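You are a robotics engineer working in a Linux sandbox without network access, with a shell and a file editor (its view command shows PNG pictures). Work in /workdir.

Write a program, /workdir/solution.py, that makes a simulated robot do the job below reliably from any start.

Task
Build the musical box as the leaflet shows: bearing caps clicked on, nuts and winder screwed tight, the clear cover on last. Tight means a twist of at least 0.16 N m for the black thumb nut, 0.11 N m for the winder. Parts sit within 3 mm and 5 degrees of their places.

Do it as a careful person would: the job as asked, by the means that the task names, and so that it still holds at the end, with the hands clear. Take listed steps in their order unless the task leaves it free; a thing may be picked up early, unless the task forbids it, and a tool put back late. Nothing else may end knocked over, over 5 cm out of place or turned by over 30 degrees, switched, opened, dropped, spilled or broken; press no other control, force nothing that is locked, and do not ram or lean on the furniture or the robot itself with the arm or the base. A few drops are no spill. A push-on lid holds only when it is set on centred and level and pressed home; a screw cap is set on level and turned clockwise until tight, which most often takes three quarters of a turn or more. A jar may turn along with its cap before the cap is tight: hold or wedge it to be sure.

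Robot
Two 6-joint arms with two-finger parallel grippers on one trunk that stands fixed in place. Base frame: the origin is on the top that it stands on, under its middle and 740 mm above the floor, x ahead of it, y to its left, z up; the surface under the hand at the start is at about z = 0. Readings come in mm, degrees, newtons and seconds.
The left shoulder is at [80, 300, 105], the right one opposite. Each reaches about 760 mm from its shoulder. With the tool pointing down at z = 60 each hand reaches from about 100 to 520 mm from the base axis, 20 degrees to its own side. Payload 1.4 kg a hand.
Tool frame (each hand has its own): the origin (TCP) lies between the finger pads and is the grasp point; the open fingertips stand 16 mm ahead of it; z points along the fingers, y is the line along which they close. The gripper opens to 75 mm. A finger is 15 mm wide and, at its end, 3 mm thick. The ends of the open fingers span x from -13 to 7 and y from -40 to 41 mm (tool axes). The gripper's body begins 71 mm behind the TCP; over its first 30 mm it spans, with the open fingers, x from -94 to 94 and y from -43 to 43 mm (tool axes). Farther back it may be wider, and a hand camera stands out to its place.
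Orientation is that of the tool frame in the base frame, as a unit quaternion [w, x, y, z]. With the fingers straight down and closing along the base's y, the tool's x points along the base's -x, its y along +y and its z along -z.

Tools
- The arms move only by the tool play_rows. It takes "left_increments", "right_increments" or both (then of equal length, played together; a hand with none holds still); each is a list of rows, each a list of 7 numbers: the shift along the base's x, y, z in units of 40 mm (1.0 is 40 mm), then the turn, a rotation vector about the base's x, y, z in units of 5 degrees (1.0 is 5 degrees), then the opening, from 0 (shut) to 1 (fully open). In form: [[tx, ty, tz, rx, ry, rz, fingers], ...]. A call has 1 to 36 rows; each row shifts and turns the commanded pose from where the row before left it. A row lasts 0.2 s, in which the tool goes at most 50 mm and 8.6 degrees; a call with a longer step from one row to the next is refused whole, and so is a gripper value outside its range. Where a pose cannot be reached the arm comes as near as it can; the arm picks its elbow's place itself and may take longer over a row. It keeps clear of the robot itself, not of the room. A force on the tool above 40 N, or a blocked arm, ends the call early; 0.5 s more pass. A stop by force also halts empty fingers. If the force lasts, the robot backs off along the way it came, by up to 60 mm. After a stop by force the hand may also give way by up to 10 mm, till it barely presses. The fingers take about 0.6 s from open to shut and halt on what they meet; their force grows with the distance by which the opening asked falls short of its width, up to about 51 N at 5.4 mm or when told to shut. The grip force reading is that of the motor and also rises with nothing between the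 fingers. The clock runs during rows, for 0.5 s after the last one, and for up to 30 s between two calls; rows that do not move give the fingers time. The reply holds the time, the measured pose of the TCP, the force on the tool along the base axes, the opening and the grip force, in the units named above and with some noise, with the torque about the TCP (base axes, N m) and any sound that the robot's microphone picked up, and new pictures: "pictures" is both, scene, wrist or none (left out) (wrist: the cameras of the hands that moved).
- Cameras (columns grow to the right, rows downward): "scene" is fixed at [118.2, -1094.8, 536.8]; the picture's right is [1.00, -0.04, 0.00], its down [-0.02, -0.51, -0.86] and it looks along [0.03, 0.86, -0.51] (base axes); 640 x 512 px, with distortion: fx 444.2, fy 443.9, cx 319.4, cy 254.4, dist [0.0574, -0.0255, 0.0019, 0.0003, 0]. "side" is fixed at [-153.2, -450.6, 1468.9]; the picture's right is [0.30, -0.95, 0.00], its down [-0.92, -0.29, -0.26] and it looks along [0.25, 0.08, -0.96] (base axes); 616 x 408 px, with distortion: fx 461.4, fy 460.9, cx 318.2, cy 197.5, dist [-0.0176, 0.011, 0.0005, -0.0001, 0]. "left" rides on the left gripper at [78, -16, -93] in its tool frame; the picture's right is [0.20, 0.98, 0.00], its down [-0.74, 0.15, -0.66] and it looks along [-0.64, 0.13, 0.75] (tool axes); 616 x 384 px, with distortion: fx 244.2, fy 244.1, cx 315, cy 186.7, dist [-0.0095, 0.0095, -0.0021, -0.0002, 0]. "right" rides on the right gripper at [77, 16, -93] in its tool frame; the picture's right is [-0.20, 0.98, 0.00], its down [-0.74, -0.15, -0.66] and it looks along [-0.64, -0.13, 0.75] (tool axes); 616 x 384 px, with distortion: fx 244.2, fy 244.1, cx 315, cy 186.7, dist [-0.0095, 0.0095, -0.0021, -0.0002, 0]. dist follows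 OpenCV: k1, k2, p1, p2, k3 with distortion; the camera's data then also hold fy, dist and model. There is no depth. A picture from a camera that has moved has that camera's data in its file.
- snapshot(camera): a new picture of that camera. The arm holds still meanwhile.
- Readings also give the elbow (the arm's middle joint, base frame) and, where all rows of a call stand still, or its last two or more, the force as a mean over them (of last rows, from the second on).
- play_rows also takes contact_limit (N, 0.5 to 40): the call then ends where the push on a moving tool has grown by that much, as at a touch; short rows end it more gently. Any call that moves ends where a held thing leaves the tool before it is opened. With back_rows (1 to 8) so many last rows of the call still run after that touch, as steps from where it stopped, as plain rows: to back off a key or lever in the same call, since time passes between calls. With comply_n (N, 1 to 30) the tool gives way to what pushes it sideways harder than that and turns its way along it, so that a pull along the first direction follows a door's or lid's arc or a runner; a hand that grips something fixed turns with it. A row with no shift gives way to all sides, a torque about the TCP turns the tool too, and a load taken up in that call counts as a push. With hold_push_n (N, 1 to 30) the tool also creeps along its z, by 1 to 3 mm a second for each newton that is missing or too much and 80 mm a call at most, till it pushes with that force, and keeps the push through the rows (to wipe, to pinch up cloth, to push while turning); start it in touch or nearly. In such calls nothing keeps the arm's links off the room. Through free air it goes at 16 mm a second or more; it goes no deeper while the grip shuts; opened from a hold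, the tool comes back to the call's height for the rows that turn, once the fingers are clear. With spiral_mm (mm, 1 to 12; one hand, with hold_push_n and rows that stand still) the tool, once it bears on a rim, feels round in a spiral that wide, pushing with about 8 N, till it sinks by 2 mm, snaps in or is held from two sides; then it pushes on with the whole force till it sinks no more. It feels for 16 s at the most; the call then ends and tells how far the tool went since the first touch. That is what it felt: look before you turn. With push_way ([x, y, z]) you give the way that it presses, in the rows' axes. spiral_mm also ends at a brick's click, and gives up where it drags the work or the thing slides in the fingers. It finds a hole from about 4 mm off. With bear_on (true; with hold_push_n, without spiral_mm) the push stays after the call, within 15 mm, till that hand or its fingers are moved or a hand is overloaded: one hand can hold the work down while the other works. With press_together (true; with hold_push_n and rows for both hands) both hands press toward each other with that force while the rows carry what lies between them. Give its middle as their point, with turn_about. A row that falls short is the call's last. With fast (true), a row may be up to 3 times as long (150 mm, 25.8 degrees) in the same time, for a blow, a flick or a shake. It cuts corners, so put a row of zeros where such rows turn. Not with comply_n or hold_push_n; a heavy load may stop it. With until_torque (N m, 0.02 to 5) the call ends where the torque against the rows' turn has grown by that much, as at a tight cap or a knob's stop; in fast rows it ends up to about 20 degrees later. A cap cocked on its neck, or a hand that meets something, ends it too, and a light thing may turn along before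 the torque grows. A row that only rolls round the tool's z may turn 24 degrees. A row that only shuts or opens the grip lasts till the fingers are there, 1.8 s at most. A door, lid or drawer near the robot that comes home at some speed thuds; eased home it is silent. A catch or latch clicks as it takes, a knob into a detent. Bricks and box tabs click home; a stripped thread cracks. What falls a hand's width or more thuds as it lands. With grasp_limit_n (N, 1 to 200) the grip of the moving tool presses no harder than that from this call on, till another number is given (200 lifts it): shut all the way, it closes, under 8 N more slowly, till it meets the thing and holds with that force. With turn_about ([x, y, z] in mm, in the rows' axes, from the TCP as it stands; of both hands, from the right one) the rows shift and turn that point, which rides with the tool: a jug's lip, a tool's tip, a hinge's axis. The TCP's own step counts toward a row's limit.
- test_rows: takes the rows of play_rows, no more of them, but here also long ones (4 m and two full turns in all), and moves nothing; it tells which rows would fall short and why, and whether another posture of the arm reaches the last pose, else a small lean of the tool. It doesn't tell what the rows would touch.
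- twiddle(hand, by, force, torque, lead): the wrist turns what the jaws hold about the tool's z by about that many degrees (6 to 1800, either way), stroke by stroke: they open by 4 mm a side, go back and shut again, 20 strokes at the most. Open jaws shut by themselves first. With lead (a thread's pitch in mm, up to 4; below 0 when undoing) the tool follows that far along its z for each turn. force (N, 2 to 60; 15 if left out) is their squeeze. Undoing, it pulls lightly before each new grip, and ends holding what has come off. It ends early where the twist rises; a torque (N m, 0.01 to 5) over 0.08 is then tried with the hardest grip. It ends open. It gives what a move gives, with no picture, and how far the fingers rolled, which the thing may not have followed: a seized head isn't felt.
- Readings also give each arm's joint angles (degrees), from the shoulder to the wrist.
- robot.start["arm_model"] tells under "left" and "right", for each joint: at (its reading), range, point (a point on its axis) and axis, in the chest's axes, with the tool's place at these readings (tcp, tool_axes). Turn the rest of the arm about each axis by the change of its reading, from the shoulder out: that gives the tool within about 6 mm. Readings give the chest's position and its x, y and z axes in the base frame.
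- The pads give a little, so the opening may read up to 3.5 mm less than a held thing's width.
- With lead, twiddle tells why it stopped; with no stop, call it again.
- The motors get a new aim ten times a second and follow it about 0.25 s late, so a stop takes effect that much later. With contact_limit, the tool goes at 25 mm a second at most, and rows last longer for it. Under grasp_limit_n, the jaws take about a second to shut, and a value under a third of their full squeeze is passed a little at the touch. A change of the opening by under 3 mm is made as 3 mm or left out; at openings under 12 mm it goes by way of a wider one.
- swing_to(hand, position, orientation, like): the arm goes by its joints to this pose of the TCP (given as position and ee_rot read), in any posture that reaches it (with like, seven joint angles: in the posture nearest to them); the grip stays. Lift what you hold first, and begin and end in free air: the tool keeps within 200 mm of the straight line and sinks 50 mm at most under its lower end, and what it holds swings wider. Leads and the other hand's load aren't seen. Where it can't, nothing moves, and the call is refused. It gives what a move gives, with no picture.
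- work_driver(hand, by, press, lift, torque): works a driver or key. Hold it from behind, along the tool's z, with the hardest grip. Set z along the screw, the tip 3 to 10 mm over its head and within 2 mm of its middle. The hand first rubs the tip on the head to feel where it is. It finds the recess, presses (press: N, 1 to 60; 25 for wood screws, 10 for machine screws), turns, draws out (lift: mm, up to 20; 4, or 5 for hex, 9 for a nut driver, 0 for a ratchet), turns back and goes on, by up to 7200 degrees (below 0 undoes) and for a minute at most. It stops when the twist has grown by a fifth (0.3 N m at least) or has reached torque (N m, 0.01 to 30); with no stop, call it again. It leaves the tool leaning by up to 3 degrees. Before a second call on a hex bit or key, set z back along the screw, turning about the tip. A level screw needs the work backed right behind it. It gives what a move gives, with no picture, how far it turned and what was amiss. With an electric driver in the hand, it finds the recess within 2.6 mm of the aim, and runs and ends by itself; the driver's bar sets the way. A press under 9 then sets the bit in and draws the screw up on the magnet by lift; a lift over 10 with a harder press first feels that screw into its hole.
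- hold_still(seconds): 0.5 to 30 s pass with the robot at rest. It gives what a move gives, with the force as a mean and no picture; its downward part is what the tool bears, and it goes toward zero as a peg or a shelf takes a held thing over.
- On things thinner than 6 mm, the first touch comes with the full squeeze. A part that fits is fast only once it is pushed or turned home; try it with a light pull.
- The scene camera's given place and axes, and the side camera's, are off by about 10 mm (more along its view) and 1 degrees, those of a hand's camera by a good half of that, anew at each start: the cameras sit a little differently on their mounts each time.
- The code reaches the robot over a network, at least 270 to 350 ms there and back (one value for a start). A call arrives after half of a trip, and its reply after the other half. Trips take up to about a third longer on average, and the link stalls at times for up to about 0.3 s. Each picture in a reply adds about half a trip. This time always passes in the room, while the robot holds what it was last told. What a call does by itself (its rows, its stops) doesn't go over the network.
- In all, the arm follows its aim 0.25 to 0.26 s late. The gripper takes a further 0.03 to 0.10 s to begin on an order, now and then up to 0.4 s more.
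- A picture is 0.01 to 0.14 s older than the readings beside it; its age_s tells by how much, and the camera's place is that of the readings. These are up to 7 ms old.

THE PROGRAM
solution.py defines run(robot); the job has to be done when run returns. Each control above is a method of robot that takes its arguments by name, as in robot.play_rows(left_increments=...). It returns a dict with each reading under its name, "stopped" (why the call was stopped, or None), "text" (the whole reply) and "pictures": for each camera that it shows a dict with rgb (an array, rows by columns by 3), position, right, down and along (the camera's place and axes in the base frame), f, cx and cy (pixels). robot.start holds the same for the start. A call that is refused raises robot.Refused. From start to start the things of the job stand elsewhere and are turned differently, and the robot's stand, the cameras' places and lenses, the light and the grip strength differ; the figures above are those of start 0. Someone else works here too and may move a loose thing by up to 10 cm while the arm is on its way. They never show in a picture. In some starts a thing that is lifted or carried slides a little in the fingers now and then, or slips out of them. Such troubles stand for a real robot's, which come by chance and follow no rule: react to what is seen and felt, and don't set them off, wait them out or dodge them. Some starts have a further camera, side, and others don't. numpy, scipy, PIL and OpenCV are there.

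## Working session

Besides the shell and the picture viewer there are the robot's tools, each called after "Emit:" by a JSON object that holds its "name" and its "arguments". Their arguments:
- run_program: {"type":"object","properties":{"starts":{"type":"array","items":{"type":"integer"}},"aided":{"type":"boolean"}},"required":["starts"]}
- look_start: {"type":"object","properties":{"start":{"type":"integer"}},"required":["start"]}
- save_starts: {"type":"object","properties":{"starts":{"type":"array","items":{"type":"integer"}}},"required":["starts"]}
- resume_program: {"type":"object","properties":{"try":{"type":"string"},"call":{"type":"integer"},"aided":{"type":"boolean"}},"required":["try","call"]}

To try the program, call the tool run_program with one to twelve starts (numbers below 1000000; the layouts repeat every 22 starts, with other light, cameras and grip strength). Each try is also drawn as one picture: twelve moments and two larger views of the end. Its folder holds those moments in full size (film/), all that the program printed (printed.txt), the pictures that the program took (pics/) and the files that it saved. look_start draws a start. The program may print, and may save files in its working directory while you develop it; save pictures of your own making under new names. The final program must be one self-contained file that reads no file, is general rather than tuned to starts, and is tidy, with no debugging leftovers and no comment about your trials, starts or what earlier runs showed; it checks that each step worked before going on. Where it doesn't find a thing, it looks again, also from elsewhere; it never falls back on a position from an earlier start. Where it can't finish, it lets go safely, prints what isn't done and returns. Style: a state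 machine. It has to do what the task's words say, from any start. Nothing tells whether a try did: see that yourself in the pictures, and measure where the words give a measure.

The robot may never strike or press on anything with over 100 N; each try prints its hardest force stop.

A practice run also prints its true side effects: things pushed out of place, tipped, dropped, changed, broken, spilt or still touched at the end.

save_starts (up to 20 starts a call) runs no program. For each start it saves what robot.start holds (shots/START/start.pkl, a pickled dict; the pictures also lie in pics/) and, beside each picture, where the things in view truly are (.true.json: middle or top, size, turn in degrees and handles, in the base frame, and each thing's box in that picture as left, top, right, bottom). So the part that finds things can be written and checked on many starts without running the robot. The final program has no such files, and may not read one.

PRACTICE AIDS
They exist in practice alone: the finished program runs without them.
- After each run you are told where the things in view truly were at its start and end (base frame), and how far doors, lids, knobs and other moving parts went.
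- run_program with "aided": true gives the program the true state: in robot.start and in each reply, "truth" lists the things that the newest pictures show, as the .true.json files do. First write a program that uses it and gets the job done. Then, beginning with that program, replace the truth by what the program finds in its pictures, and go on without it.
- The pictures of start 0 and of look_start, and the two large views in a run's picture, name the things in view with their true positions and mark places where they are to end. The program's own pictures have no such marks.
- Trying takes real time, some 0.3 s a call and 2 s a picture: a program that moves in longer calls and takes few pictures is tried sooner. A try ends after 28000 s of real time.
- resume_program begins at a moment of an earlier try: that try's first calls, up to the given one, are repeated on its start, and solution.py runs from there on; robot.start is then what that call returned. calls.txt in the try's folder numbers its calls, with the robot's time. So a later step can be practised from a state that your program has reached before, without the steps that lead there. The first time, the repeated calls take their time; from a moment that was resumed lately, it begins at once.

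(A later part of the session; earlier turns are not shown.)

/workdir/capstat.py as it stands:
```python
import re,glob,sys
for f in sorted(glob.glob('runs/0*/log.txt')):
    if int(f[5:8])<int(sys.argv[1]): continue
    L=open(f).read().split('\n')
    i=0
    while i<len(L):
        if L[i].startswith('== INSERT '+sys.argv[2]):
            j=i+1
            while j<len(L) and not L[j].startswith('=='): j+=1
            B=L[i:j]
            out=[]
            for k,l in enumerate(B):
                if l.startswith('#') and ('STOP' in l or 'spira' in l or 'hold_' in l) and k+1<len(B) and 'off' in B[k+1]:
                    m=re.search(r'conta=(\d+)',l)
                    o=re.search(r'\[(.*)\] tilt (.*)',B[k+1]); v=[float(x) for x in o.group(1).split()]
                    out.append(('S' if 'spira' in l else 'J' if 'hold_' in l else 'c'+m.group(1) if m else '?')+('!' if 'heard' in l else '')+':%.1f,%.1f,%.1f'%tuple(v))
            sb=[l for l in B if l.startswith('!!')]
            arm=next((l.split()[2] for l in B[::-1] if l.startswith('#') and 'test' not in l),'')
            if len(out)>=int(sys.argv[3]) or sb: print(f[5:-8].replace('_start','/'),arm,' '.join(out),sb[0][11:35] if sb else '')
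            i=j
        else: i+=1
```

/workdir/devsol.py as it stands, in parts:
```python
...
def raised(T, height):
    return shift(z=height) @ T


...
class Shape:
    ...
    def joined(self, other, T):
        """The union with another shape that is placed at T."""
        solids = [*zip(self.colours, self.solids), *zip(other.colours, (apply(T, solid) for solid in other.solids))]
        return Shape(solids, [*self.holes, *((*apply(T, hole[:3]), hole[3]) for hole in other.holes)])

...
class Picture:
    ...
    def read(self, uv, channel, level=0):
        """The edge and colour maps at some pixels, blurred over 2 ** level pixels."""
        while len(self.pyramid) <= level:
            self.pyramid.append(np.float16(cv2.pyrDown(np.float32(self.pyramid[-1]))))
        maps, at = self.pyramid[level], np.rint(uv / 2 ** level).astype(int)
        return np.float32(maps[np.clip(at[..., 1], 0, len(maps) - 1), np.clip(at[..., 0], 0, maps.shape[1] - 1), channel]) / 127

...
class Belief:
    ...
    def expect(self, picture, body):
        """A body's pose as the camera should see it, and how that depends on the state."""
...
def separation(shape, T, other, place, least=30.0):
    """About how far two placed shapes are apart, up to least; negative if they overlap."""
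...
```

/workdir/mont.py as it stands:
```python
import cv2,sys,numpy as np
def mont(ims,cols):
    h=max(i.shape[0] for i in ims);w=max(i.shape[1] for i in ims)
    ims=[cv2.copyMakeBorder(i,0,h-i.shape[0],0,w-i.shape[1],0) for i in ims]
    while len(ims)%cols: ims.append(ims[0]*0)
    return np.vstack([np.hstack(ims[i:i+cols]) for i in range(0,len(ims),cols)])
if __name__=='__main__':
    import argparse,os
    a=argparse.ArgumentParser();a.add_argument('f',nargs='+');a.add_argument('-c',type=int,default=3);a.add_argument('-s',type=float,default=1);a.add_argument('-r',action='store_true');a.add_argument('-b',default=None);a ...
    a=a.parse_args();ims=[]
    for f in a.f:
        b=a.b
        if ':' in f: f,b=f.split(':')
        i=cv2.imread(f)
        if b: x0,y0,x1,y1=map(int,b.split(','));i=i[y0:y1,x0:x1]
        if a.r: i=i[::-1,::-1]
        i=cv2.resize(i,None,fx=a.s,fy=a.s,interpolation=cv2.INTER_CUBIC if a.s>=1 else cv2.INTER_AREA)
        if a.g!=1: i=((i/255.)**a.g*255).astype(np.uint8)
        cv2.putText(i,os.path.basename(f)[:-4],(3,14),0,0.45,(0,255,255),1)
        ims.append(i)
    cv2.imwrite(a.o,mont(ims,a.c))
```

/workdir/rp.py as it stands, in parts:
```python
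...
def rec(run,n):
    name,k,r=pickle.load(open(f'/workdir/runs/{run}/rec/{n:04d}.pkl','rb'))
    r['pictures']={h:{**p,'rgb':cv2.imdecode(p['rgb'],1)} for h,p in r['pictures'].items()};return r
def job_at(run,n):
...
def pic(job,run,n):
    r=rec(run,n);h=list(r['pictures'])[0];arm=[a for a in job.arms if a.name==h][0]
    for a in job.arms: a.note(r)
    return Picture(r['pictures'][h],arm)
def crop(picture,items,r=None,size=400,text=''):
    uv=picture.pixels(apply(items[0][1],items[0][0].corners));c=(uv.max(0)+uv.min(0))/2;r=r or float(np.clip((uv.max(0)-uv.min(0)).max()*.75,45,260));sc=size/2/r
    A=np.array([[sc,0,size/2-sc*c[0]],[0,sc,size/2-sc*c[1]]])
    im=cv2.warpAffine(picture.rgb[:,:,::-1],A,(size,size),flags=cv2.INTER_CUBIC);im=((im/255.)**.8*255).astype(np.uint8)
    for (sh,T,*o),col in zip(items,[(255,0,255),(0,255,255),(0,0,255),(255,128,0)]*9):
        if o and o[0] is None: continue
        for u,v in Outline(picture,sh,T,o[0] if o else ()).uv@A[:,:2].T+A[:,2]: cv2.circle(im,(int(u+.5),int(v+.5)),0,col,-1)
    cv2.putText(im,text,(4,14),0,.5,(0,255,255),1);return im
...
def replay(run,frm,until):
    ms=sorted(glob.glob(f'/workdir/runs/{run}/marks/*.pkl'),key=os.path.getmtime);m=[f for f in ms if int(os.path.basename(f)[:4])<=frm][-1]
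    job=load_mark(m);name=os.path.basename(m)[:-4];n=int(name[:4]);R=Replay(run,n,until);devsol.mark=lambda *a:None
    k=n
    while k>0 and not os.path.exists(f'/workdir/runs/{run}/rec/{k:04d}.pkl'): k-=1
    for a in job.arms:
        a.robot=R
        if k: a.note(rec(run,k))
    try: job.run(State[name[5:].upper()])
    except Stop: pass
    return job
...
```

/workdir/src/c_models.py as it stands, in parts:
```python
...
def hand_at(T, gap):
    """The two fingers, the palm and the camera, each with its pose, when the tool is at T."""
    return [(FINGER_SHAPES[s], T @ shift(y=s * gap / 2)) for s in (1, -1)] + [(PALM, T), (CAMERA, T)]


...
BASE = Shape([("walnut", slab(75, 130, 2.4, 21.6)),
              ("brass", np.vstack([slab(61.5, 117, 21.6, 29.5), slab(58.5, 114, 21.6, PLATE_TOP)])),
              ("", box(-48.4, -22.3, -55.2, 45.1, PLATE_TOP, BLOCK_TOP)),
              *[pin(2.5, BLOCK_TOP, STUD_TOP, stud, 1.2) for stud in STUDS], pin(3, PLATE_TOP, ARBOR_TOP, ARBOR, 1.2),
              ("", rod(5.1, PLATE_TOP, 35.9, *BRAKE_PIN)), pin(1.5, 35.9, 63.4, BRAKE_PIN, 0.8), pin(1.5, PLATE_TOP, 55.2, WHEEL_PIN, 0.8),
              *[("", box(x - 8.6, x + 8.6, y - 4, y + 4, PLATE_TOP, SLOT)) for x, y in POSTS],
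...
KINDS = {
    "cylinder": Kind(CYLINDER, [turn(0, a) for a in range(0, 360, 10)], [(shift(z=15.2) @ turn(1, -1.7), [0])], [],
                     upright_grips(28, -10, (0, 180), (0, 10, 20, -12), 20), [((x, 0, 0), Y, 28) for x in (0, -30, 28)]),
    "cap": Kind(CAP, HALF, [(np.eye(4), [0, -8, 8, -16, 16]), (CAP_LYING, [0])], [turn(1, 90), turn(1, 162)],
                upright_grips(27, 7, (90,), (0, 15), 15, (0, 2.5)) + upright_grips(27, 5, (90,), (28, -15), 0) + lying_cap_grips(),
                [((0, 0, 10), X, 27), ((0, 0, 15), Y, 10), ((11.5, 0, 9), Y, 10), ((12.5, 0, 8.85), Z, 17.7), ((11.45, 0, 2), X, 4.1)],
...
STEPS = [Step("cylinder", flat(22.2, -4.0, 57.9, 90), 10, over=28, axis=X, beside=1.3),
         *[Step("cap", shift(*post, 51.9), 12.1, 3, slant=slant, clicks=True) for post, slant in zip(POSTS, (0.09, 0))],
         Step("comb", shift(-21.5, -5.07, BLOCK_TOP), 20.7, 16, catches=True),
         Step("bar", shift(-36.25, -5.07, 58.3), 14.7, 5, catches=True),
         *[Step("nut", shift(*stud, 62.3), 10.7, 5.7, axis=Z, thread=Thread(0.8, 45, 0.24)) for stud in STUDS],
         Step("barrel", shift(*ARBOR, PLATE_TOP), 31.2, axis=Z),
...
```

```bash
cd /workdir; python capstat.py 35 cap 1 | grep "start65\|start62" | cut -c1-260 | head -30; grep -n "^==\|^!!\|FOUND\|SEEK\|leg \|JUDGE" runs/035_start65/log.txt | awk '/NEXT_STEP cyl/{c++} c>=1' | grep -v "RECOVER\|LOCATE\|== PLAN\|== GRASP\|== SET_DOWN" | cut -c1-120 | head -70
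```

```text
56:== NEXT_STEP cylinder  [call 44, setbacks 0, cpu 60, rss 356]
61:   leg GRASP right 0 last part at [   8.34 -119.76   18.69] cpu 0.1
75:   leg INSERT right * last part at [   8.59 -117.86   48.46] cpu 0.0
76:== INSERT cylinder  [call 57, setbacks 0, cpu 65, rss 356]
104:!! SETBACK it does not go in @ insert < insert
108:   leg INSERT right * last part at [238.15  86.27  79.86] cpu 0.0
109:== INSERT cylinder  [call 69, setbacks 1, cpu 66, rss 356]
115:!! SETBACK the arm does not reach there @ reading_for < probe < align < insert < insert
119:   leg SET_DOWN right * [ 252.  -224.    15.2] part at [235.27  88.67 114.31] cpu 0.4
129:== SEARCH cylinder  [call 79, setbacks 2, cpu 68, rss 356]
170:    SEEK True 5 guesses 2 s
176:   leg GRASP right 1 last part at [ 252.47 -223.03   15.6 ] cpu 0.1
192:   leg INSERT right * last part at [ 252.71 -223.23   43.9 ] cpu 0.0
193:== INSERT cylinder  [call 98, setbacks 2, cpu 77, rss 356]
220:== VERIFY cylinder  [call 112, setbacks 2, cpu 79, rss 356]
223:    JUDGE NEXT_STEP [ 0.58  0.73 -0.02] misfit [0.94 0.02 0.18]
224:== NEXT_STEP cap  [call 112, setbacks 2, cpu 80, rss 356]
227:   leg GRASP right 10 [ 141.25 -167.96    5.  ] part at [ 177.23 -327.98    4.97] cpu 6.4
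245:   leg SET_DOWN right * [ 141.25 -167.96    5.  ] part at [ 175.24 -329.29   35.23] cpu 6.9
256:   leg GRASP right 15 [ 196. -152.    0.] part at [ 139.89 -168.93    5.04] cpu 3.4
275:   leg SET_DOWN right * [100. -40.   0.] part at [ 138.69 -169.39   34.48] cpu 3.3
285:!! SETBACK it has toppled @ check_stance < watch < set_down < set_down
291:   leg GRASP left 4 [ 185.66 -153.82    5.  ] part at [102.28 -38.21   5.  ] cpu 3.6
309:   leg SET_DOWN left * [ 185.66 -153.82    5.  ] part at [102.26 -41.79  34.81] cpu 5.6
320:   leg GRASP right 15 [ 196. -152.    0.] part at [ 186.14 -153.19    5.  ] cpu 1.4
340:   leg SET_DOWN right * [ 196. -152.    0.] part at [ 183.67 -155.81   34.61] cpu 4.6
350:!! SETBACK it has toppled @ check_stance < watch < set_down < set_down
356:   leg GRASP right 8 [ 263.59 -230.13    5.  ] part at [ 193.85 -145.15    5.  ] cpu 10.0
375:   leg SET_DOWN right * [ 263.59 -230.13    5.  ] part at [ 195.68 -148.58   35.12] cpu 7.5
387:   leg GRASP right 7 [ 148. -176.    0.] part at [ 263.78 -231.52    5.03] cpu 3.6
408:   leg SET_DOWN right * [ 148. -184.    0.] part at [ 264.07 -231.44   34.99] cpu 2.7
420:   leg GRASP left 1 last part at [ 146.91 -182.88   -0.  ] cpu 0.0
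437:   leg SET_DOWN left * [ 284. -104.    0.] part at [ 149.76 -184.39   27.69] cpu 0.5
448:   leg GRASP left 1 last part at [ 285.28 -104.87   -0.02] cpu 0.0
464:   leg INSERT left * last part at [ 284.83 -103.19   27.5 ] cpu 0.0
465:== INSERT cap  [call 257, setbacks 2, cpu 164, rss 356]
504:!! SETBACK it does not go in @ insert < insert
508:   leg SET_DOWN left * [ 284. -104.    0.] part at [232.34 148.03  94.11] cpu 0.8
519:   leg GRASP left 1 last part at [ 283.92 -103.05    0.  ] cpu 0.8
534:   leg SET_DOWN left * [ 284. -104.    0.] part at [ 283.9  -103.68   28.26] cpu 0.8
545:   leg GRASP left 1 last part at [ 283.99 -104.51    0.01] cpu 0.8
560:   leg SET_DOWN left * [ 284. -104.    0.] part at [ 282.84 -105.26   27.55] cpu 0.9
571:   leg GRASP left 1 last part at [ 284.08 -104.07    0.01] cpu 0.8
588:   leg INSERT left * last part at [ 283.61 -103.67   27.46] cpu 0.8
589:== INSERT cap  [call 318, setbacks 3, cpu 180, rss 356]
626:!! SETBACK it does not go in @ insert < insert
630:   leg INSERT left * last part at [232.38 149.18  93.69] cpu 0.8
631:== INSERT cap  [call 337, setbacks 4, cpu 182, rss 356]
678:!! SETBACK it does not go in @ insert < insert
682:   leg SET_DOWN left * [ 284. -104.    0.] part at [233.75 146.59  93.88] cpu 0.4
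692:== SEARCH cap  [call 367, setbacks 5, cpu 185, rss 356]
727:    SEEK True 21 guesses 6 s
733:   leg GRASP right 1 [ 284. -104.    0.] part at [ 283.44 -102.4     0.  ] cpu 0.8
749:   leg SET_DOWN right * [ 284. -104.    0.] part at [ 284.59 -101.26   27.96] cpu 0.8
760:   leg GRASP left 1 last part at [ 283.57 -104.04    0.02] cpu 0.8
777:   leg INSERT left * last part at [ 283.66 -105.68   28.72] cpu 0.8
778:== INSERT cap  [call 402, setbacks 5, cpu 205, rss 356]
821:!! SETBACK it does not go in @ insert < insert
825:   leg SET_DOWN left * [ 284. -104.    0.] part at [234.38 149.15  95.17] cpu 0.5
836:   leg GRASP left 1 last part at [ 285.16 -102.77    0.01] cpu 0.7
851:   leg INSERT left * last part at [ 285.73 -102.75   28.03] cpu 0.8
852:== INSERT cap  [call 437, setbacks 6, cpu 212, rss 356]
875:== VERIFY cap  [call 448, setbacks 6, cpu 213, rss 356]
888:    JUDGE PRESS [-0.29  1.6   2.14] misfit [1.63 2.14 0.52]
889:== PRESS cap  [call 455, setbacks 6, cpu 215, rss 356]
901:== VERIFY cap  [call 467, setbacks 6, cpu 216, rss 356]
913:    JUDGE PRESS [-0.5   0.05  4.13] misfit [0.51 4.13 5.09]
914:== PRESS cap  [call 475, setbacks 6, cpu 218, rss 356]
924:== VERIFY cap  [call 485, setbacks 6, cpu 219, rss 356]
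936:    JUDGE PRESS [ 1.05 -2.23 -8.7 ] misfit [2.46 8.7  9.45]
```

```bash
cd /workdir; sed -n '76,104p;193,223p;465,504p' runs/035_start65/log.txt | grep -v "wide" | cut -c1-170
```

```text
== INSERT cylinder  [call 57, setbacks 0, cpu 65, rss 356]
#59 t132 r n21 [227.2 202.7  32.1  14.  -24.1 108.1] pictu=wrist -> p [235.7, 92.1, 90.4] F [1.0, 1.3, -1.7] M [-0.02, 0.04, 0.04] gap 27.2 50.1  
      off [-5.02  1.5  27.23] tilt 0.6
    meas cylinder sup 0.65 share 0.61 surp 2.2 [0.81 0.45 0.43] [-0.14 -0.17  0.14  0.14 -0.43  0.39]
    meas base sup 0.65 share 0.44 surp 2.3 [] [-0.07 -0.46  0.7  -0.01 -0.39  0.13]
#60 t134 r n2 [ 4.5 -0.3 -0.1 -0.9 -1.  -0.5] conta=15.0 -> p [241.1, 91.5, 89.3] F [-0.7, -1.0, -1.9] M [0.01, -0.02, 0.03] gap 27.2 49.7  
      off [ 0.89  0.94 26.04] tilt 0.3
#61 t136 r n4 [ -1.    0.3 -11.    0.2  -0.1   0.1] conta=8.0 pictu=wrist -> p [243.6, 91.4, 82.2] F [-0.5, 0.8, 3.6] M [0.27, 0.02, 0.03] gap 27.2 50.1  
      off [ 3.48  0.92 19.12] tilt 0.1
    meas cylinder sup 0.67 share 0.59 surp 2.9 [0.82 0.35 0.3 ] [-0.02  0.   -0.13 -0.01 -4.11 -0.24]
    meas base sup 0.64 share 0.41 surp 5.8 [] [ 1.45 -1.05 -0.21  0.13  0.01 -0.15]
    meas base sup 0.64 share 0.41 surp 0.6 [] [ 1.43 -1.19 -0.13  0.12  0.1  -0.27]
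#62 t138 r n3 [-1.9 -0.7 -6.3 -3.7  1.3 -2.1] conta=15.0 -> p [243.8, 91.2, 79.2] F [-0.9, -2.0, 4.4] M [0.3, 0.0, 0.03] gap 27.2 49.7  
      off [ 2.36  1.63 16.48] tilt 0.3
#63 t139 r n2 [-2.3 -0.3 -3.4 -0.2  1.   0.1] conta=15.0 -> p [243.3, 90.8, 78.6] F [-0.6, -1.6, 7.3] M [0.36, 0.02, 0.0] gap 27.2 49.8  
      off [ 1.9   1.23 15.91] tilt 0.3
#64 t141 r n2 [-1.8  0.2 -2.8 -0.2  1.2  0. ] conta=15.0 -> p [243.3, 90.9, 78.2] F [-2.0, -1.5, 9.9] M [0.41, -0.03, -0.01] gap 27.2 49.9  
      off [ 1.88  1.27 15.48] tilt 0.0
#65 t142 r n7 [ -1.9   0.1 -10.4   0.    0.8   0. ] conta=6.0 -> p [244.6, 90.9, 80.2] F [-1.1, 0.2, 1.8] M [0.0, -0.02, 0.0] gap 27.2 50.0 STOP row 5 (right hand): the f
      off [ 3.25  1.31 17.62] tilt 0.1
#66 t150 r n2 [0. 0. 0. 0. 0. 0.] hold_=6.0 spira=4 push_=[0, 0, -1] -> p [241.6, 90.4, 67.7] F [0.2, 1.3, 1.0] M [0.17, 0.0, 0.04] gap 27.2 49.5 STOP row 2 (right hand):
      off [0.76 0.28 6.31] tilt 9.0
#67 t152 r n5 [-0.1 -0.  -9.3 -0.   0.  -0. ] conta=6.0 -> p [242.7, 90.2, 67.9] F [-0.4, -3.4, -1.4] M [0.0, -0.05, -0.05] gap 27.2 49.5 STOP row 4 (right hand): the for
      off [1.86 0.08 6.53] tilt 9.0
#68 t169 r n2 [0. 0. 0. 0. 0. 0.] hold_=6.0 spira=4 push_=[0, 0, -1] -> p [246.6, 91.1, 60.1] F [0.0, -2.9, 3.4] M [0.3, -0.01, -0.03] gap 27.2 50.3  the right tool went 
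      off [ 5.97  1.14 -1.41] tilt 5.7
!! SETBACK it does not go in @ insert < insert
== INSERT cylinder  [call 98, setbacks 2, cpu 77, rss 356]
#102 t234 r n11 [-17.4 306.5  43.4  -6.8 -10.8  28.9] pictu=wrist -> p [241.5, 88.8, 95.4] F [0.6, -2.0, -2.5] M [0.03, -0.02, -0.01] gap 27.2 49.8  
      off [-2.13  1.5  28.14] tilt 0.3
    meas cylinder sup 0.64 share 0.62 surp 0.3 [0.84 0.87 0.58] [ 0.01  0.02  0.1   0.01  0.06 -0.03]
    meas base sup 0.65 share 0.47 surp 0.9 [] [-0.16  0.94 -0.13  0.04 -0.   -0.01]
#103 t236 r n2 [ 1.9  0.6 -1.3 -0.1 -0.6 -0.2] conta=15.0 -> p [243.7, 89.4, 94.5] F [-0.5, 0.7, -1.4] M [0.0, -0.01, -0.01] gap 27.2 50.4  
      off [ 0.27  1.35 27.39] tilt 0.1
#104 t237 r n4 [ -0.3  -0.  -12.4   0.    0.    0.1] conta=8.0 pictu=wrist -> p [243.8, 89.0, 81.7] F [0.9, 0.8, -1.6] M [-0.03, -0.02, 0.01] gap 27.2 49.7  
      off [ 0.39  0.9  14.59] tilt 0.2
    meas cylinder sup 0.64 share 0.62 surp 0.4 [0.84 0.99 0.98] [-0.17  0.    0.2  -0.13  0.23 -0.04]
    meas base sup 0.66 share 0.46 surp 1.5 [] [ 0.25 -0.05  0.57  0.02 -0.03  0.03]
#105 t239 r n2 [-0.1  0.5 -1.4  0.4  0.   0.2] conta=15.0 -> p [244.4, 90.0, 80.4] F [0.1, -0.3, -2.6] M [0.0, 0.02, 0.01] gap 27.2 50.0  
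      off [ 0.76  1.77 13.09] tilt 0.0
#106 t240 r n2 [-0.8 -0.5 -0.1 -0.   0.1 -0. ] conta=15.0 -> p [244.7, 89.6, 80.3] F [0.0, 0.0, -1.6] M [-0.01, -0.05, -0.01] gap 27.2 50.1  
      off [ 1.06  1.37 13.  ] tilt 0.0
#107 t242 r n2 [-1.1 -0.1  0.  -0.   0.1 -0. ] conta=15.0 -> p [243.3, 88.6, 78.7] F [0.6, 1.6, -2.1] M [0.0, 0.03, 0.0] gap 27.2 49.7  
      off [-0.32  0.33 11.43] tilt 0.2
#108 t243 r n5 [ 0.3  1.  -6.4  0.2  0.1 -0.1] conta=6.0 -> p [242.8, 89.9, 74.0] F [0.8, 1.0, -1.1] M [0.03, 0.03, 0.04] gap 27.2 50.5  
      off [-0.79  1.67  6.72] tilt 0.1
#109 t245 r n5 [-0.1  0.  -9.7 -0.   0.  -0. ] conta=6.0 -> p [243.6, 90.0, 66.4] F [-0.5, -0.2, 2.0] M [0.03, 0.02, -0.01] gap 27.2 50.0  
      off [ 0.01  1.74 -0.88] tilt 0.1
#110 t247 r n5 [-0.  -3.  -0.  -0.1  0.2 -0. ] conta=10.0 -> p [244.4, 89.3, 66.3] F [-1.5, -0.1, 2.4] M [0.02, 0.0, 0.07] gap 27.2 49.8  
      off [ 0.8   1.09 -0.99] tilt 0.5
#111 t248 r n2 [0. 0. 0. 0. 0. 0.]  -> p [244.7, 89.1, 65.9] F [-0.7, -0.6, -0.1] M [0.04, -0.05, 0.0] gap 34.2 0.1  
#112 t250 r n3 [ 0.2 -0.1 30.   0.  -0.   0. ] pictu=wrist -> p [244.7, 86.6, 93.9] F [0.3, 0.2, -0.6] M [-0.01, 0.03, -0.03] gap 34.2 0.0  
== VERIFY cylinder  [call 112, setbacks 2, cpu 79, rss 356]
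    meas base sup 0.65 share 0.50 surp 0.8 [] [-0.16  0.25 -0.07  0.03  0.09  0.03]
    insp [ 0.73 -0.57 -0.12  0.58 -0.18 -0.02] [(0.66, np.float64(0.54), 0.8)]
    JUDGE NEXT_STEP [ 0.58  0.73 -0.02] misfit [0.94 0.02 0.18]
== INSERT cap  [call 257, setbacks 2, cpu 164, rss 356]
#260 t545 l n11 [-45.3 257.9  50.3   4.7  -9.1 -59.8] pictu=wrist -> p [245.6, 140.5, 113.0] F [-0.5, 0.2, -0.9] M [-0.03, -0.01, 0.01] gap 26.0 49.4  
      off [-0.99  2.99 28.72] tilt 0.4
    meas cap sup 0.65 share 0.68 surp 2.8 [0.63 1.   0.  ] [ 0.3  -0.28  0.23  3.35 -0.   -0.21]
    meas base sup 0.60 share 0.54 surp 1.7 [] [-1.1   0.04  0.19 -0.    0.43  0.11]
#261 t547 l n4 [  0.1  -4.  -12.6   3.3   0.2   0.4] conta=8.0 pictu=wrist -> p [245.8, 136.4, 101.0] F [0.1, -0.2, -0.3] M [0.03, 0.02, 0.02] gap 26.0 50.3  
      off [-0.18  1.17 17.76] tilt 0.5
    meas cap sup 0.71 share 0.69 surp 2.0 [0.6 1.  0. ] [ 0.21 -0.15  0.51  1.18  0.16 -0.23]
    meas base sup 0.61 share 0.50 surp 3.9 [] [-1.25 -0.43  0.12 -0.02  0.11 -0.16]
#262 t549 l n2 [-0.8 -1.2 -3.3  1.3 -0.1  0.6] conta=15.0 -> p [245.5, 134.5, 97.9] F [0.1, -0.6, -0.3] M [-0.01, 0.0, -0.01] gap 26.0 50.2  
      off [ 0.63  0.66 15.24] tilt 0.3
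#263 t550 l n2 [-0.5  0.7 -0.2  0.1  0.2  0.1] conta=15.0 -> p [246.0, 134.7, 97.6] F [0.2, -0.3, -0.9] M [0.0, 0.01, -0.04] gap 26.0 49.4  
      off [ 0.99  0.99 15.09] tilt 0.2
#264 t551 l n2 [-1.   0.5  0.1 -0.2  0.  -0.4] conta=15.0 -> p [245.8, 135.2, 97.6] F [0.4, -1.1, 0.4] M [0.01, 0.0, 0.03] gap 26.0 50.3  
      off [ 0.92  1.59 15.09] tilt 0.4
#265 t553 l n6 [-0.8 -0.8 -7.9 -0.4  0.2 -0.1] conta=6.0 -> p [244.2, 134.9, 89.9] F [0.8, 0.2, -0.1] M [0.05, -0.02, 0.0] gap 26.0 50.1  
      off [-0.77  1.22  7.39] tilt 0.1
#266 t555 l n6 [ -0.1  -0.1 -10.4  -0.    0.   -0. ] conta=6.0 -> p [244.5, 134.9, 89.1] F [0.1, 0.2, 0.9] M [-0.02, 0.01, 0.0] gap 26.0 49.8 STOP row 3 (left hand): the 
      off [-0.49  1.21  6.6 ] tilt 0.1
#267 t556 l n4 [-1.   0.2  8.5 -0.1 -0.  -0. ]  -> p [243.2, 135.0, 97.2] F [0.4, 0.0, -1.8] M [0.02, -0.01, 0.01] gap 26.0 50.0  
      off [-1.98  1.15 14.7 ] tilt 0.3
#268 t558 l n9 [ -0.1  -0.1 -17.7  -0.    0.   -0. ] conta=6.0 -> p [243.2, 135.9, 95.5] F [-1.4, 0.0, -0.6] M [-0.02, -0.03, 0.04] gap 26.0 50.0 STOP row 3 (left hand): 
      off [-2.03  2.   13.01] tilt 0.3
#269 t559 l n3 [ 5.  -0.5  3.   0.2 -0.3 -0.1]  -> p [247.5, 134.4, 97.6] F [-1.1, 0.3, 0.4] M [0.0, 0.0, 0.01] gap 26.0 50.0  
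      off [ 2.44  0.46 15.02] tilt 0.2
#270 t560 l n2 [ 0.7  0.9 -0.1  0.1  0.1  0.4] conta=15.0 -> p [248.6, 135.4, 97.9] F [0.0, 0.0, -0.2] M [0.0, 0.0, 0.02] gap 26.0 50.2  
      off [ 3.38  1.25 15.29] tilt 0.3
#271 t562 l n9 [ -0.1  -0.1 -18.3  -0.    0.   -0. ] conta=6.0 -> p [248.5, 135.7, 95.5] F [0.7, 0.2, 1.4] M [0.01, 0.04, -0.04] gap 26.0 49.1 STOP row 4 (left hand): the
      off [ 3.27  1.54 12.89] tilt 0.3
#272 t564 l n3 [-6.5 -0.6  2.9  0.2  0.1  0. ]  -> p [243.1, 134.0, 97.5] F [0.2, -0.4, -0.1] M [-0.04, 0.02, -0.04] gap 26.0 50.1  
      off [-2.1   0.32 15.1 ] tilt 0.4
#273 t565 l n2 [-1.1  1.1 -0.1 -0.2 -0.3  0.2] conta=15.0 -> p [241.5, 136.0, 98.3] F [0.5, 0.3, 0.0] M [0.02, -0.01, -0.02] gap 26.0 50.7  
      off [-3.59  2.2  15.75] tilt 0.1
#274 t566 l n2 [ 0.5 -0.9 -0.9  0.1 -0.  -0.4] conta=15.0 -> p [242.1, 135.0, 97.3] F [-0.4, 0.2, -1.7] M [0.01, -0.05, -0.01] gap 26.0 50.0  
      off [-2.84  1.34 14.74] tilt 0.2
#275 t568 l n9 [ -0.1  -0.1 -17.7  -0.    0.   -0. ] conta=6.0 -> p [241.9, 135.3, 95.4] F [-0.1, 0.9, 0.4] M [0.06, -0.02, 0.05] gap 26.0 50.3 STOP row 3 (left hand): th
      off [-3.03  1.74 12.89] tilt 0.3
!! SETBACK it does not go in @ insert < insert
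```

```bash
cd /workdir; python capstat.py 35 cap 0 | cut -c1-250 | head -60; sed -n 28,54p src/c_models.py; sed -n '/^def upright_grips/,/^$/p' src/c_models.py
```

```text
035/52 r c6!:0.4,-0.8,0.1 
035/52 r c6!:-0.5,0.1,1.4 
035/53 l c6!:0.1,-0.9,2.3 
035/53 l c6:0.3,0.8,1.9 c14!:0.0,0.6,-0.3 
035/56 l c6!:-0.4,0.1,1.4 
035/56 l c6!:0.2,0.8,2.6 
035/58 r c6!:0.6,-0.2,0.9 
035/58 r c6:0.4,-0.1,0.7 c14!:0.8,0.2,-0.6 
035/62 l c6:-3.0,-1.4,0.6 it does not go in @ inse
035/62 l c6:-0.9,-0.9,0.4 c14:-1.9,-1.0,-0.6 
035/62 l c6!:-0.1,-0.9,2.1 
035/62 l c6!:-0.4,0.7,1.8 
035/65 l c6:-0.5,1.2,6.6 c6:-2.0,2.0,13.0 c6:3.3,1.5,12.9 c6:-3.0,1.7,12.9 it does not go in @ inse
035/65 l c6:0.6,2.4,5.9 c6:-2.1,2.6,12.2 c6:2.8,1.3,12.2 c6:-3.4,2.6,12.1 it does not go in @ inse
035/65 l c6:-0.8,0.2,7.0 c6:-2.9,2.0,12.8 c6:2.7,1.8,13.0 c6:-2.7,0.8,12.5 it does not go in @ inse
035/65 l c6:-0.5,1.9,7.2 c6:-2.4,1.5,13.0 c6:2.7,1.1,12.9 c6:-2.3,1.2,12.9 it does not go in @ inse
035/65 l c6:-0.2,0.8,4.9 c14:-0.3,0.9,4.7 c25:-0.6,1.2,3.2 
035/65 l c6:-0.1,1.1,5.9 c6:-2.4,2.4,13.2 c6:2.5,2.1,12.8 c6:-4.3,2.4,13.2 it does not go in @ inse
035/65 l c6:-0.4,0.6,6.5 c6:-1.8,1.6,13.5 c6:3.0,2.1,13.6 c6:-4.2,2.5,13.6 it does not go in @ inse
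035/65 l c6:0.1,0.0,7.3 c6:-2.0,1.8,13.2 c6:2.5,2.1,13.1 c6:-4.0,2.2,12.9 it does not go in @ inse
035/65 l c6:0.3,1.2,6.0 c6:-2.5,2.0,12.8 c6:2.9,2.3,12.7 c6:-4.0,2.4,12.6 it does not go in @ inse
035/65 l c6:-0.5,0.8,6.6 c6:-2.3,1.7,13.1 c6:2.9,1.4,13.3 c6:-4.5,2.2,13.3 it does not go in @ inse
035/65 l c6:-0.4,0.6,5.9 c6:-1.6,2.0,12.6 c6:2.2,2.2,12.6 c6:-3.5,2.4,12.8 it does not go in @ inse
035/65 l c6:-0.2,1.1,6.8 c6:-2.2,2.3,13.5 c6:2.6,2.4,13.2 c6:-3.9,2.8,13.3 it does not go in @ inse
035/65 l c6:-0.1,-0.1,5.6 c14:0.1,0.4,5.1 c25:0.1,1.2,3.8 
035/72 l c6:-0.0,-1.4,2.5 c14!:-0.2,-1.6,1.4 
035/72 l c6!:0.6,0.2,1.0 
035/90 r c6:-0.5,1.3,2.5 c14!:-1.1,1.1,0.1 
035/90 l c6:-0.5,-0.0,2.6 c14!:-0.2,0.4,1.6 
    return unit(Z - T[:3, 1] * T[2, 1])


class FingerLines:
    """The fingers' outlines as their camera sees them when they are wide open."""

    def __init__(self, gap):
        rows = []
        for s in (1, -1):
            for line in ("ab", "ac", "cd", "de", "bg", "gh"):
                a, b = (np.array(FINGER[k]) * (1, s, 1) + (0, s * gap / 2, 0) for k in line)
                length = np.linalg.norm(b - a)
                outward = (1, 0, 1) if line == "ab" else (0, s if line[0] in "bg" else -s, 0)
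                count = max(3, int(length / 1.2))
                rows += [np.r_[a + (b - a) * (i + 0.8) / (count + 0.6), (b - a) / length, outward] for i in range(count)]
        rows = np.array(rows)
        self.points, self.tangents, self.normals = rows[:, :3], rows[:, 3:6], (rows[:, 6:], rows[:, 6:])
        self.weights, self.owner, self.colours = np.ones(len(rows)), np.zeros(len(rows), int), np.array([""])
        self.centre, self.radius = np.zeros(3), -10.0

    def edges_from(self, eye):
        return np.arange(len(self.points)), np.ones(len(self.points), bool)


# ---------------------------------------------------------------- the kit

def pin(radius, z0, z1, place, point):
def upright_grips(width, floor, yaws, pitches, fitting, place=(0, 0), cost=0.0):
    return [Grip(pinch(yaw, pitch, floor, *place), width, cost + abs(pitch) / 15, abs(pitch) <= fitting) for yaw in yaws for pitch in pitches]
```

```bash
cd /workdir; sed -n '875,940p' runs/035_start65/log.txt | grep -v "wide\|meas base" | cut -c1-170; cat > x1.py <<'EOF'
exec(open('rp.py').read())
run='035_start65'
ims=[]
for n0,n in ((98,112),(257,261),(448,450),(448,452),(448,455),(467,469)):
    job=replay(run,n0,n)
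    k=n
    while not os.path.exists(f'runs/{run}/rec/{k:04d}.pkl') or not rec(run,k)['pictures']: k-=1
    p=pic(job,run,k)
    B=job.belief
    T=B.expect(p,B.base)[0]@STEPS[1].seat
    ims.append(crop(p,[(CAP,T,None)],r=70,size=560,text=f'{k}'))
cv2.imwrite('v/a.png',np.vstack([np.hstack(ims[:3]),np.hstack(ims[3:])]))
EOF
OMP_NUM_THREADS=1 python x1.py
```

```text
== VERIFY cap  [call 448, setbacks 6, cpu 213, rss 356]
    insp [ 0.34 -1.14  2.14  2.39  0.93  0.89] [(0.74, np.float64(0.81), 0.6)]
#451 t874 l n14 [22.5  3.3  7.9 -1.4 13.1 88.3] pictu=wrist -> p [266.7, 141.9, 119.7] F [-0.7, -0.2, -1.4] M [0.04, 0.01, -0.02] gap 33.1 0.1  
    insp [ 0.17 -1.55  1.86 -1.23  0.12  1.1 ] [(0.72, np.float64(0.81), 0.59), (0.71, np.float64(0.76), 0.75)]
#453 t877 l n8 [-29.9   7.2  12.9  -9.9 -31.  -37.5] pictu=wrist -> p [237.8, 150.6, 133.2] F [-0.5, 0.7, 0.4] M [0.03, 0.03, -0.01] gap 33.1 0.1  
    insp [ 0.15 -1.42  1.95 -0.14 -0.35 -0.13] [(0.73, np.float64(0.81), 0.59), (0.69, np.float64(0.76), 0.74), (0.59, np.float64(0.8), 0.61)]
#455 t882 l n17 [ -15.   -24.8  -10.1   47.5   -1.  -113.1] pictu=wrist -> p [223.3, 124.2, 123.4] F [-0.2, -0.1, 0.1] M [0.01, 0.02, 0.01] gap 33.1 0.1  
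    insp [ 0.29 -1.6   2.14  0.03 -0.47  0.22] [(0.73, np.float64(0.81), 0.58), (0.69, np.float64(0.76), 0.74), (0.58, np.float64(0.8), 0.6), (0.65, np.float64(0.82), 0.7
    JUDGE PRESS [-0.29  1.6   2.14] misfit [1.63 2.14 0.52]
== PRESS cap  [call 455, setbacks 6, cpu 215, rss 356]
#457 t890 l n27 [-48.6 339.6  46.6  -0.1   2.4 215.7]  -> p [174.4, 464.7, 170.0] F [0.7, 0.5, 0.0] M [0.01, -0.02, -0.02] gap 33.1 0.1  
#459 t895 r n21 [ 69.4 620.1 -46.6   7.  -14.9 145.7] pictu=wrist -> p [246.1, 156.7, 120.9] F [0.5, 2.8, 0.6] M [0.0, -0.01, -0.02] gap 14.0 0.1  
#460 t897 r n3 [ -1.7   0.7 -18.1  -0.2  -0.2   0.6]  -> p [244.4, 156.2, 102.4] F [0.4, -1.0, -0.9] M [0.04, 0.0, -0.01] gap 14.0 0.1  
#461 t898 r n2 [ 0.   1.1 -0.7 -0.  -0.  -0.1] conta=15.0 -> p [244.6, 158.1, 104.1] F [-0.6, -0.7, -0.6] M [-0.02, -0.01, 0.0] gap 14.0 0.0  
#462 t899 r n2 [-0.1 -0.8 -2.4 -0.3  0.1 -0.2] conta=15.0 -> p [243.7, 157.3, 101.2] F [-0.7, -1.0, -0.5] M [-0.01, -0.01, -0.02] gap 14.0 0.1  
#463 t901 r n8 [  0.6  -0.1 -13.7  -0.1   0.    0.1] conta=5.0 -> p [243.5, 156.9, 95.0] F [-0.2, -0.8, -0.1] M [0.03, -0.01, 0.02] gap 14.0 0.0 STOP row 5 (right hand): 
#464 t904 r n11 [ -0.2  -0.1 -18.   -0.    0.    0. ] conta=14 -> p [242.9, 157.3, 92.3] F [0.3, -2.4, 1.9] M [0.02, -0.01, -0.02] gap 14.0 0.0 STOP row 9 (right hand): t
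#465 t907 r n13 [ -0.2  -0.1 -23.5  -0.    0.    0. ] conta=25 -> p [242.8, 157.1, 91.6] F [-0.1, -2.2, 4.8] M [-0.03, 0.04, 0.0] gap 14.0 0.0 STOP row 13 (right hand): t
#466 t911 r n16 [ -0.3  -0.1 -29.5  -0.    0.    0. ] conta=37 -> p [241.5, 155.6, 80.2] F [-1.8, -7.9, 31.3] M [-0.19, 0.18, 0.05] gap 14.0 0.1  
#467 t913 r n4 [ 0.3  0.2 30.1  0.  -0.  -0. ] pictu=wrist -> p [243.0, 158.4, 91.6] F [-0.7, -1.9, 4.2] M [0.02, 0.03, -0.02] gap 14.0 0.0  
== VERIFY cap  [call 467, setbacks 6, cpu 216, rss 356]
    insp [ 0.04  0.6   1.58 -1.61 -0.21 -1.23] [(0.64, np.float64(0.29), 0.54)]
#470 t917 r n11 [  1.1  -1.4  33.3  -0.3   1.  -70.1] pictu=wrist -> p [244.2, 154.7, 121.5] F [-1.2, -1.3, -0.8] M [-0.01, 0.03, -0.02] gap 14.0 0.1  
    insp [-0.01 -0.56  3.44  1.83  0.74 -0.59] [(0.54, np.float64(0.3), 0.52), (0.24, np.float64(0.46), 0.34)]
#472 t922 r n16 [  6.3  -5.9   4.8  22.7   8.4 107.4] pictu=wrist -> p [250.6, 149.3, 123.8] F [1.3, 2.0, 0.3] M [0.02, 0.0, -0.01] gap 14.0 0.0  
    insp [-0.2  -1.19  5.87  2.78  0.96  0.38] [(0.52, np.float64(0.36), 0.46), (0.26, np.float64(0.54), 0.41), (0.23, np.float64(0.48), 0.12)]
#475 t928 r n17 [ -50.6   63.5  -20.6   -8.7  -14.1 -107.7] pictu=wrist -> p [200.3, 213.3, 104.6] F [-0.1, -0.6, 0.2] M [0.01, -0.01, 0.0] gap 14.0 0.1  
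    insp [-0.5   0.05  4.13  4.44  0.43 -2.44] [(0.55, np.float64(0.29), 0.49), (0.27, np.float64(0.52), 0.36), (0.14, np.float64(0.42), 0.12), (0.41, np.float64(0.81), 0
    JUDGE PRESS [-0.5   0.05  4.13] misfit [0.51 4.13 5.09]
== PRESS cap  [call 475, setbacks 6, cpu 218, rss 356]
#478 t933 r n11 [ 45.3 -55.9  17.8  -9.3   9.6  69. ] pictu=wrist -> p [245.6, 157.2, 122.0] F [-0.3, -0.7, -0.3] M [-0.03, 0.0, 0.02] gap 14.0 0.1  
#479 t935 r n3 [ -0.8   0.2 -17.2  -0.2   0.3   0.5]  -> p [243.7, 156.5, 104.2] F [0.1, 1.9, 0.4] M [-0.03, -0.02, 0.0] gap 14.0 0.1  
#480 t936 r n2 [ 1.1  0.9 -0.5  0.1 -0.4  0.1] conta=15.0 -> p [244.5, 157.5, 105.0] F [-1.1, -0.4, 0.1] M [-0.03, 0.01, 0.01] gap 14.0 0.0  
#481 t939 r n10 [  0.1  -0.2 -17.7  -0.2  -0.2  -0.2] conta=5.0 -> p [244.9, 157.1, 86.9] F [0.2, 1.2, 2.3] M [-0.01, 0.01, 0.02] gap 14.0 0.2  
#482 t941 r n11 [ -0.2  -0.1 -18.   -0.    0.    0. ] conta=14 -> p [244.0, 156.5, 86.4] F [-0.3, -2.1, 1.7] M [-0.02, 0.04, 0.01] gap 14.0 0.1 STOP row 8 (right hand): t
#483 t944 r n13 [ -0.2  -0.1 -23.5  -0.    0.    0. ] conta=25 -> p [243.0, 155.9, 85.7] F [-1.4, -2.6, 5.0] M [0.0, 0.03, 0.03] gap 14.0 0.2 STOP row 12 (right hand): th
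#484 t948 r n16 [ -0.3  -0.2 -29.5  -0.    0.    0. ] conta=37 -> p [241.8, 153.6, 74.5] F [-2.1, -6.7, 34.1] M [-0.19, 0.21, 0.03] gap 14.2 0.5  
#485 t950 r n4 [ 0.3  0.2 30.1  0.  -0.  -0. ] pictu=wrist -> p [243.8, 155.8, 85.7] F [-1.5, -2.6, 5.3] M [-0.01, 0.0, 0.03] gap 14.0 0.1  
== VERIFY cap  [call 485, setbacks 6, cpu 219, rss 356]
    insp [ 0.03  0.02 -0.21  0.1  -0.28  0.11] [(0.05, np.float64(0.16), 0.09)]
#488 t954 r n11 [  0.5   0.9  39.    1.1  -1.2 -70.2] pictu=wrist -> p [245.3, 160.7, 123.2] F [-0.2, 0.3, -0.9] M [0.0, -0.01, 0.01] gap 14.0 0.1  
    insp [ 0.07 -1.45 -8.06 -0.13  4.05  6.42] [(0.0, 0.0, 0.0), (0.49, np.float64(0.31), 0.18)]
#490 t959 r n16 [  5.8 -11.4   2.9  22.4   9.7 107.3] pictu=wrist -> p [251.4, 147.7, 122.8] F [0.6, 0.7, -0.2] M [-0.03, 0.02, 0.02] gap 14.0 0.0  
    insp [-0.4  -2.07 -1.37  1.75 -1.94  3.3 ] [(0.15, np.float64(0.07), 0.08), (0.38, np.float64(0.35), 0.3), (0.33, np.float64(0.15), 0.19)]
#492 t964 r n12 [ -6.7   7.6   2.9 -14.5  -4.3 -77.6] pictu=wrist -> p [244.8, 154.8, 127.4] F [0.1, 2.9, 0.8] M [0.0, -0.01, -0.02] gap 14.0 0.0  
    insp [ 1.05 -2.23 -8.7   0.44  9.42  0.62] [(0.0, 0.0, 0.0), (0.46, np.float64(0.26), 0.19), (0.29, np.float64(0.19), 0.45), (0.22, np.float64(0.07), 0.3)]
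    JUDGE PRESS [ 1.05 -2.23 -8.7 ] misfit [2.46 8.7  9.45]
== PRESS cap  [call 492, setbacks 6, cpu 221, rss 356]
#494 t967 r n6 [-0.3  3.9 -5.2 -3.5  0.8 39. ] pictu=wrist -> p [244.7, 160.3, 123.1] F [0.3, 2.0, 1.0] M [-0.02, -0.01, -0.02] gap 14.0 0.2  
#495 t969 r n4 [  0.2  -2.5 -31.8  -0.4   0.2   0.4]  -> p [244.1, 156.2, 89.4] F [-0.4, 1.3, 0.6] M [-0.01, 0.05, 0.01] gap 14.0 0.0  
```

View /workdir/v/a.png

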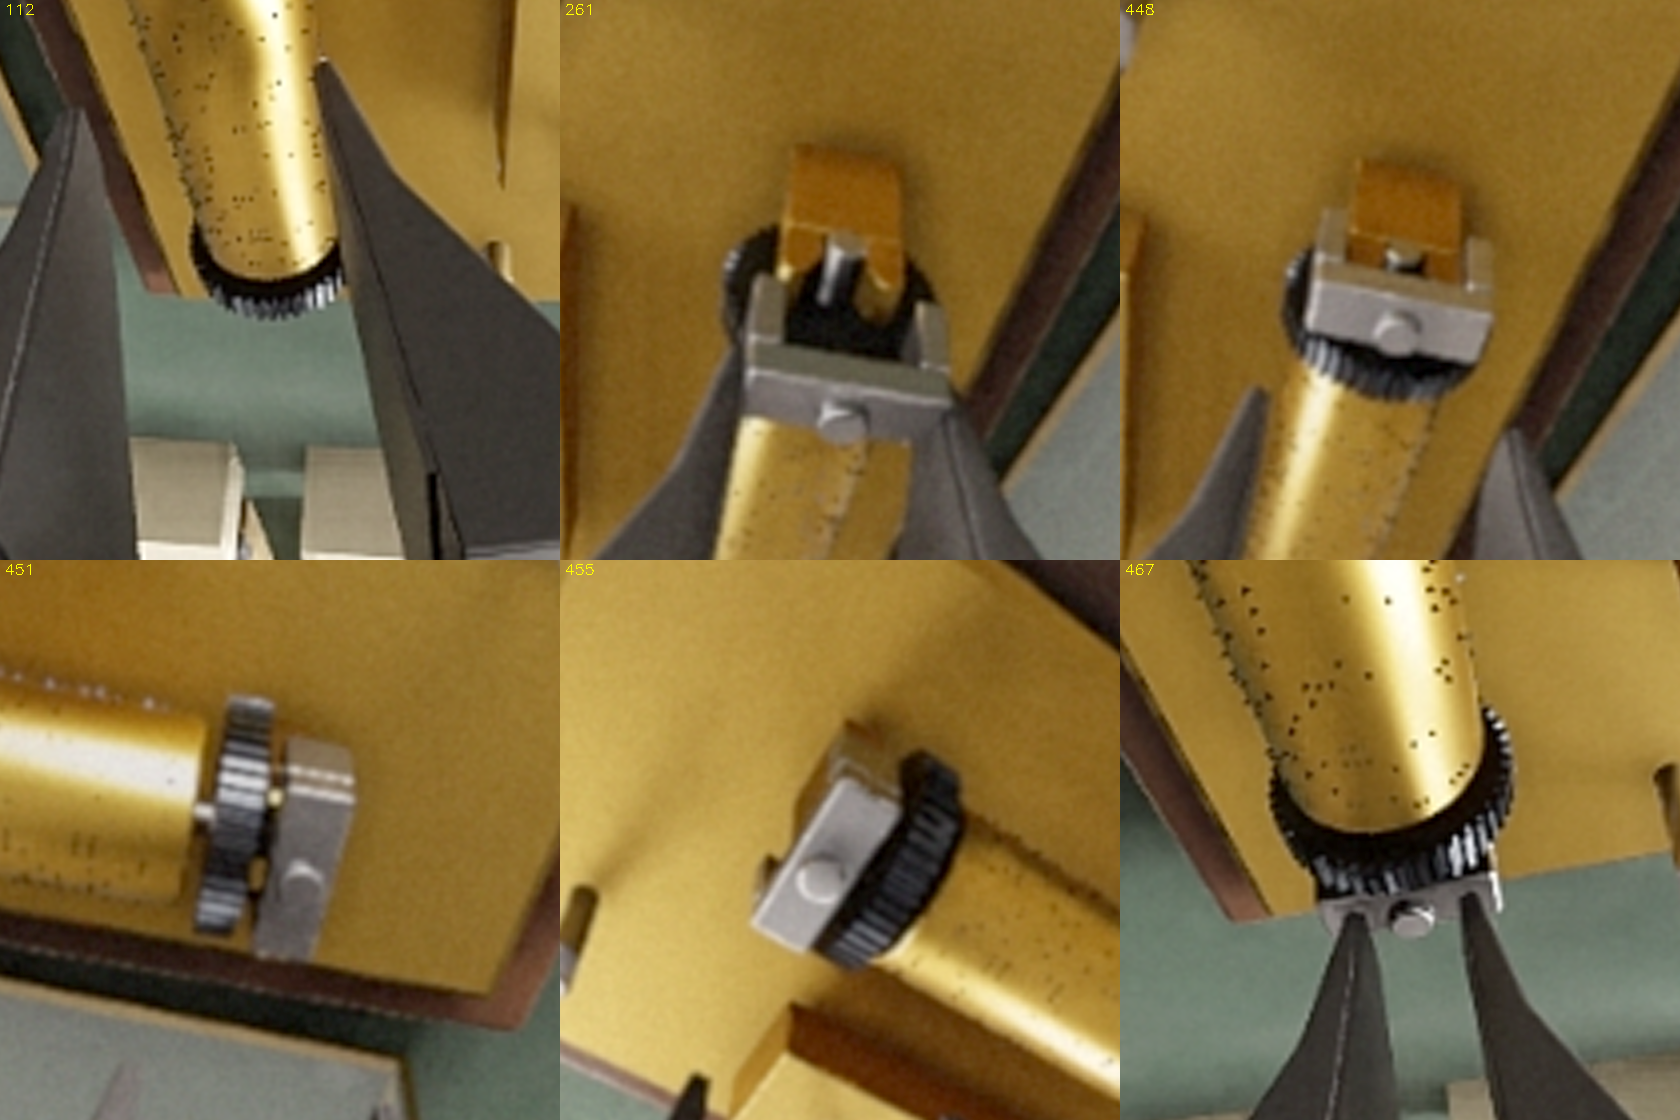

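```bash
cd /workdir; sed -n 1,27p src/c_models.py; sed -n '/^class Grip/,/^class Kind/p' src/c_models.py; cat > x1.py <<'EOF'
exec(open('rp.py').read())
full=BASE
np.set_printoptions(precision=1,suppress=True,linewidth=200)
for step in STEPS:
    kind=KINDS[step.name]
    for g,grip in enumerate(kind.grips):
        if not grip.fitting: continue
        for s,twin in enumerate(kind.twins[::1 if len(kind.twins)<5 else 6]):
            row=[]
            for gap in (grip.width,grip.width+5):
                row.append([min(separation(*f,full,np.eye(4),6) for f in hand_at(raised(step.seat,h)@twin@grip.tool,gap)[:2]) for h in (0,step.drop)])
            row=np.array(row)
            if (row[0]<np.minimum(row[1]-.3,2.5)).any(): print(step.name,g,s,'shut',row[0],'open',row[1])
    full=full.joined(kind.shape,step.seat)
EOF
OMP_NUM_THREADS=1 python x1.py
```

```text
# ---------------------------------------------------------------- the gripper

FINGER = {"a": (7.2, -0.5, 13.6), "b": (7.3, 2.5, 14.7), "c": (-4.4, 0.1, 14.9), "d": (-17.2, 0.1, 0.8), "e": (-47.6, 2.2, -32.8),
          "f": (6.7, 3.3, -55.0), "g": (7.3, 7.15, -12.4), "h": (7.1, 22.85, -49.8)}
FINGER_END = np.array([FINGER[k] for k in "abcdg"] + [(-4.4, 2.4, 14.9), (-17.2, 2.6, 0.8), (7.1, 0.6, -12.4), (-28, 0.9, -11.5),
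                                                      (5.5, 0, 16.7), (5.5, 2.5, 16.7), (-3, 0, 16.7), (-3, 2.4, 16.7)])
FINGER_ROOT = np.array([FINGER[k] for k in "efgh"] + [(7.1, 0.6, -12.4), (-28, 0.9, -11.5), (-28, 3, -11.5), (-50, 14, -50),
                                                      (8, 25, -62), (8, 3, -62), (-70, 3, -62), (-70, 18, -62)])
FINGER_SHAPES = {s: Shape([("", FINGER_END * (1, s, 1)), ("", FINGER_ROOT * (1, s, 1))], step=5) for s in (1, -1)}
PALM = Shape([("", np.vstack([box(-94, -60, -45, 45, -100, -47), box(-60, 17, -48, 48, -100, -61)]))], step=8)
CAMERA = Shape([("", prism([(17, -75), (17, -133), (76, -133), (101, -100), (93, -80)], -40, 40))], step=8)
PAD, FULL_GAP, FINGER_ROOM = np.array([1.0, 0.0, 10.0]), 75.0, 7.0


def fingertips(gap):
    return np.vstack([FINGER_END * (1, s, 1) + (0, s * gap / 2, 0) for s in (1, -1)])


def hand_at(T, gap):
    """The two fingers, the palm and the camera, each with its pose, when the tool is at T."""
    return [(FINGER_SHAPES[s], T @ shift(y=s * gap / 2)) for s in (1, -1)] + [(PALM, T), (CAMERA, T)]


def way_out(T):
    """The steepest direction in which open fingers at T can leave what lies between them."""
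class Grip:
    """A way to hold a part: the tool in the part's frame; fitting tells if the part may be set in its place like this.

    width is what the fingers close on, span what they have to pass on their way down."""

    def __init__(self, tool, width, cost=0.0, fitting=True, span=None):
        self.tool, self.width, self.cost, self.fitting, self.span = tool, width, cost, fitting, span or width

    @property
    def opening(self):
        return min(FULL_GAP, self.span + 2 * FINGER_ROOM)


class Kind:
cylinder 0 5 shut [-7.2 -7.2] open [-6.7 -6.7]
cylinder 1 5 shut [-5.9 -5.9] open [-5.5 -5.5]
cylinder 3 5 shut [-8.6 -8.6] open [-8.1 -8.1]
cylinder 5 5 shut [-5.8 -5.8] open [-5.3 -5.3]
cylinder 7 5 shut [-8.5 -8.5] open [-8.1 -8.1]
cap 0 1 shut [-1.6 -1.5] open [-0.7 -0.2]
cap 1 0 shut [2.3 2.7] open [2.7 3.6]
cap 1 1 shut [-1.8 -1.3] open [-0.7  0.1]
cap 0 0 shut [0.5 1.5] open [2.5 3. ]
cap 1 0 shut [1.2 1.5] open [2.4 3. ]
wheel 5 1 shut [-3.4 -3.4] open [-2.6 -2.6]
```

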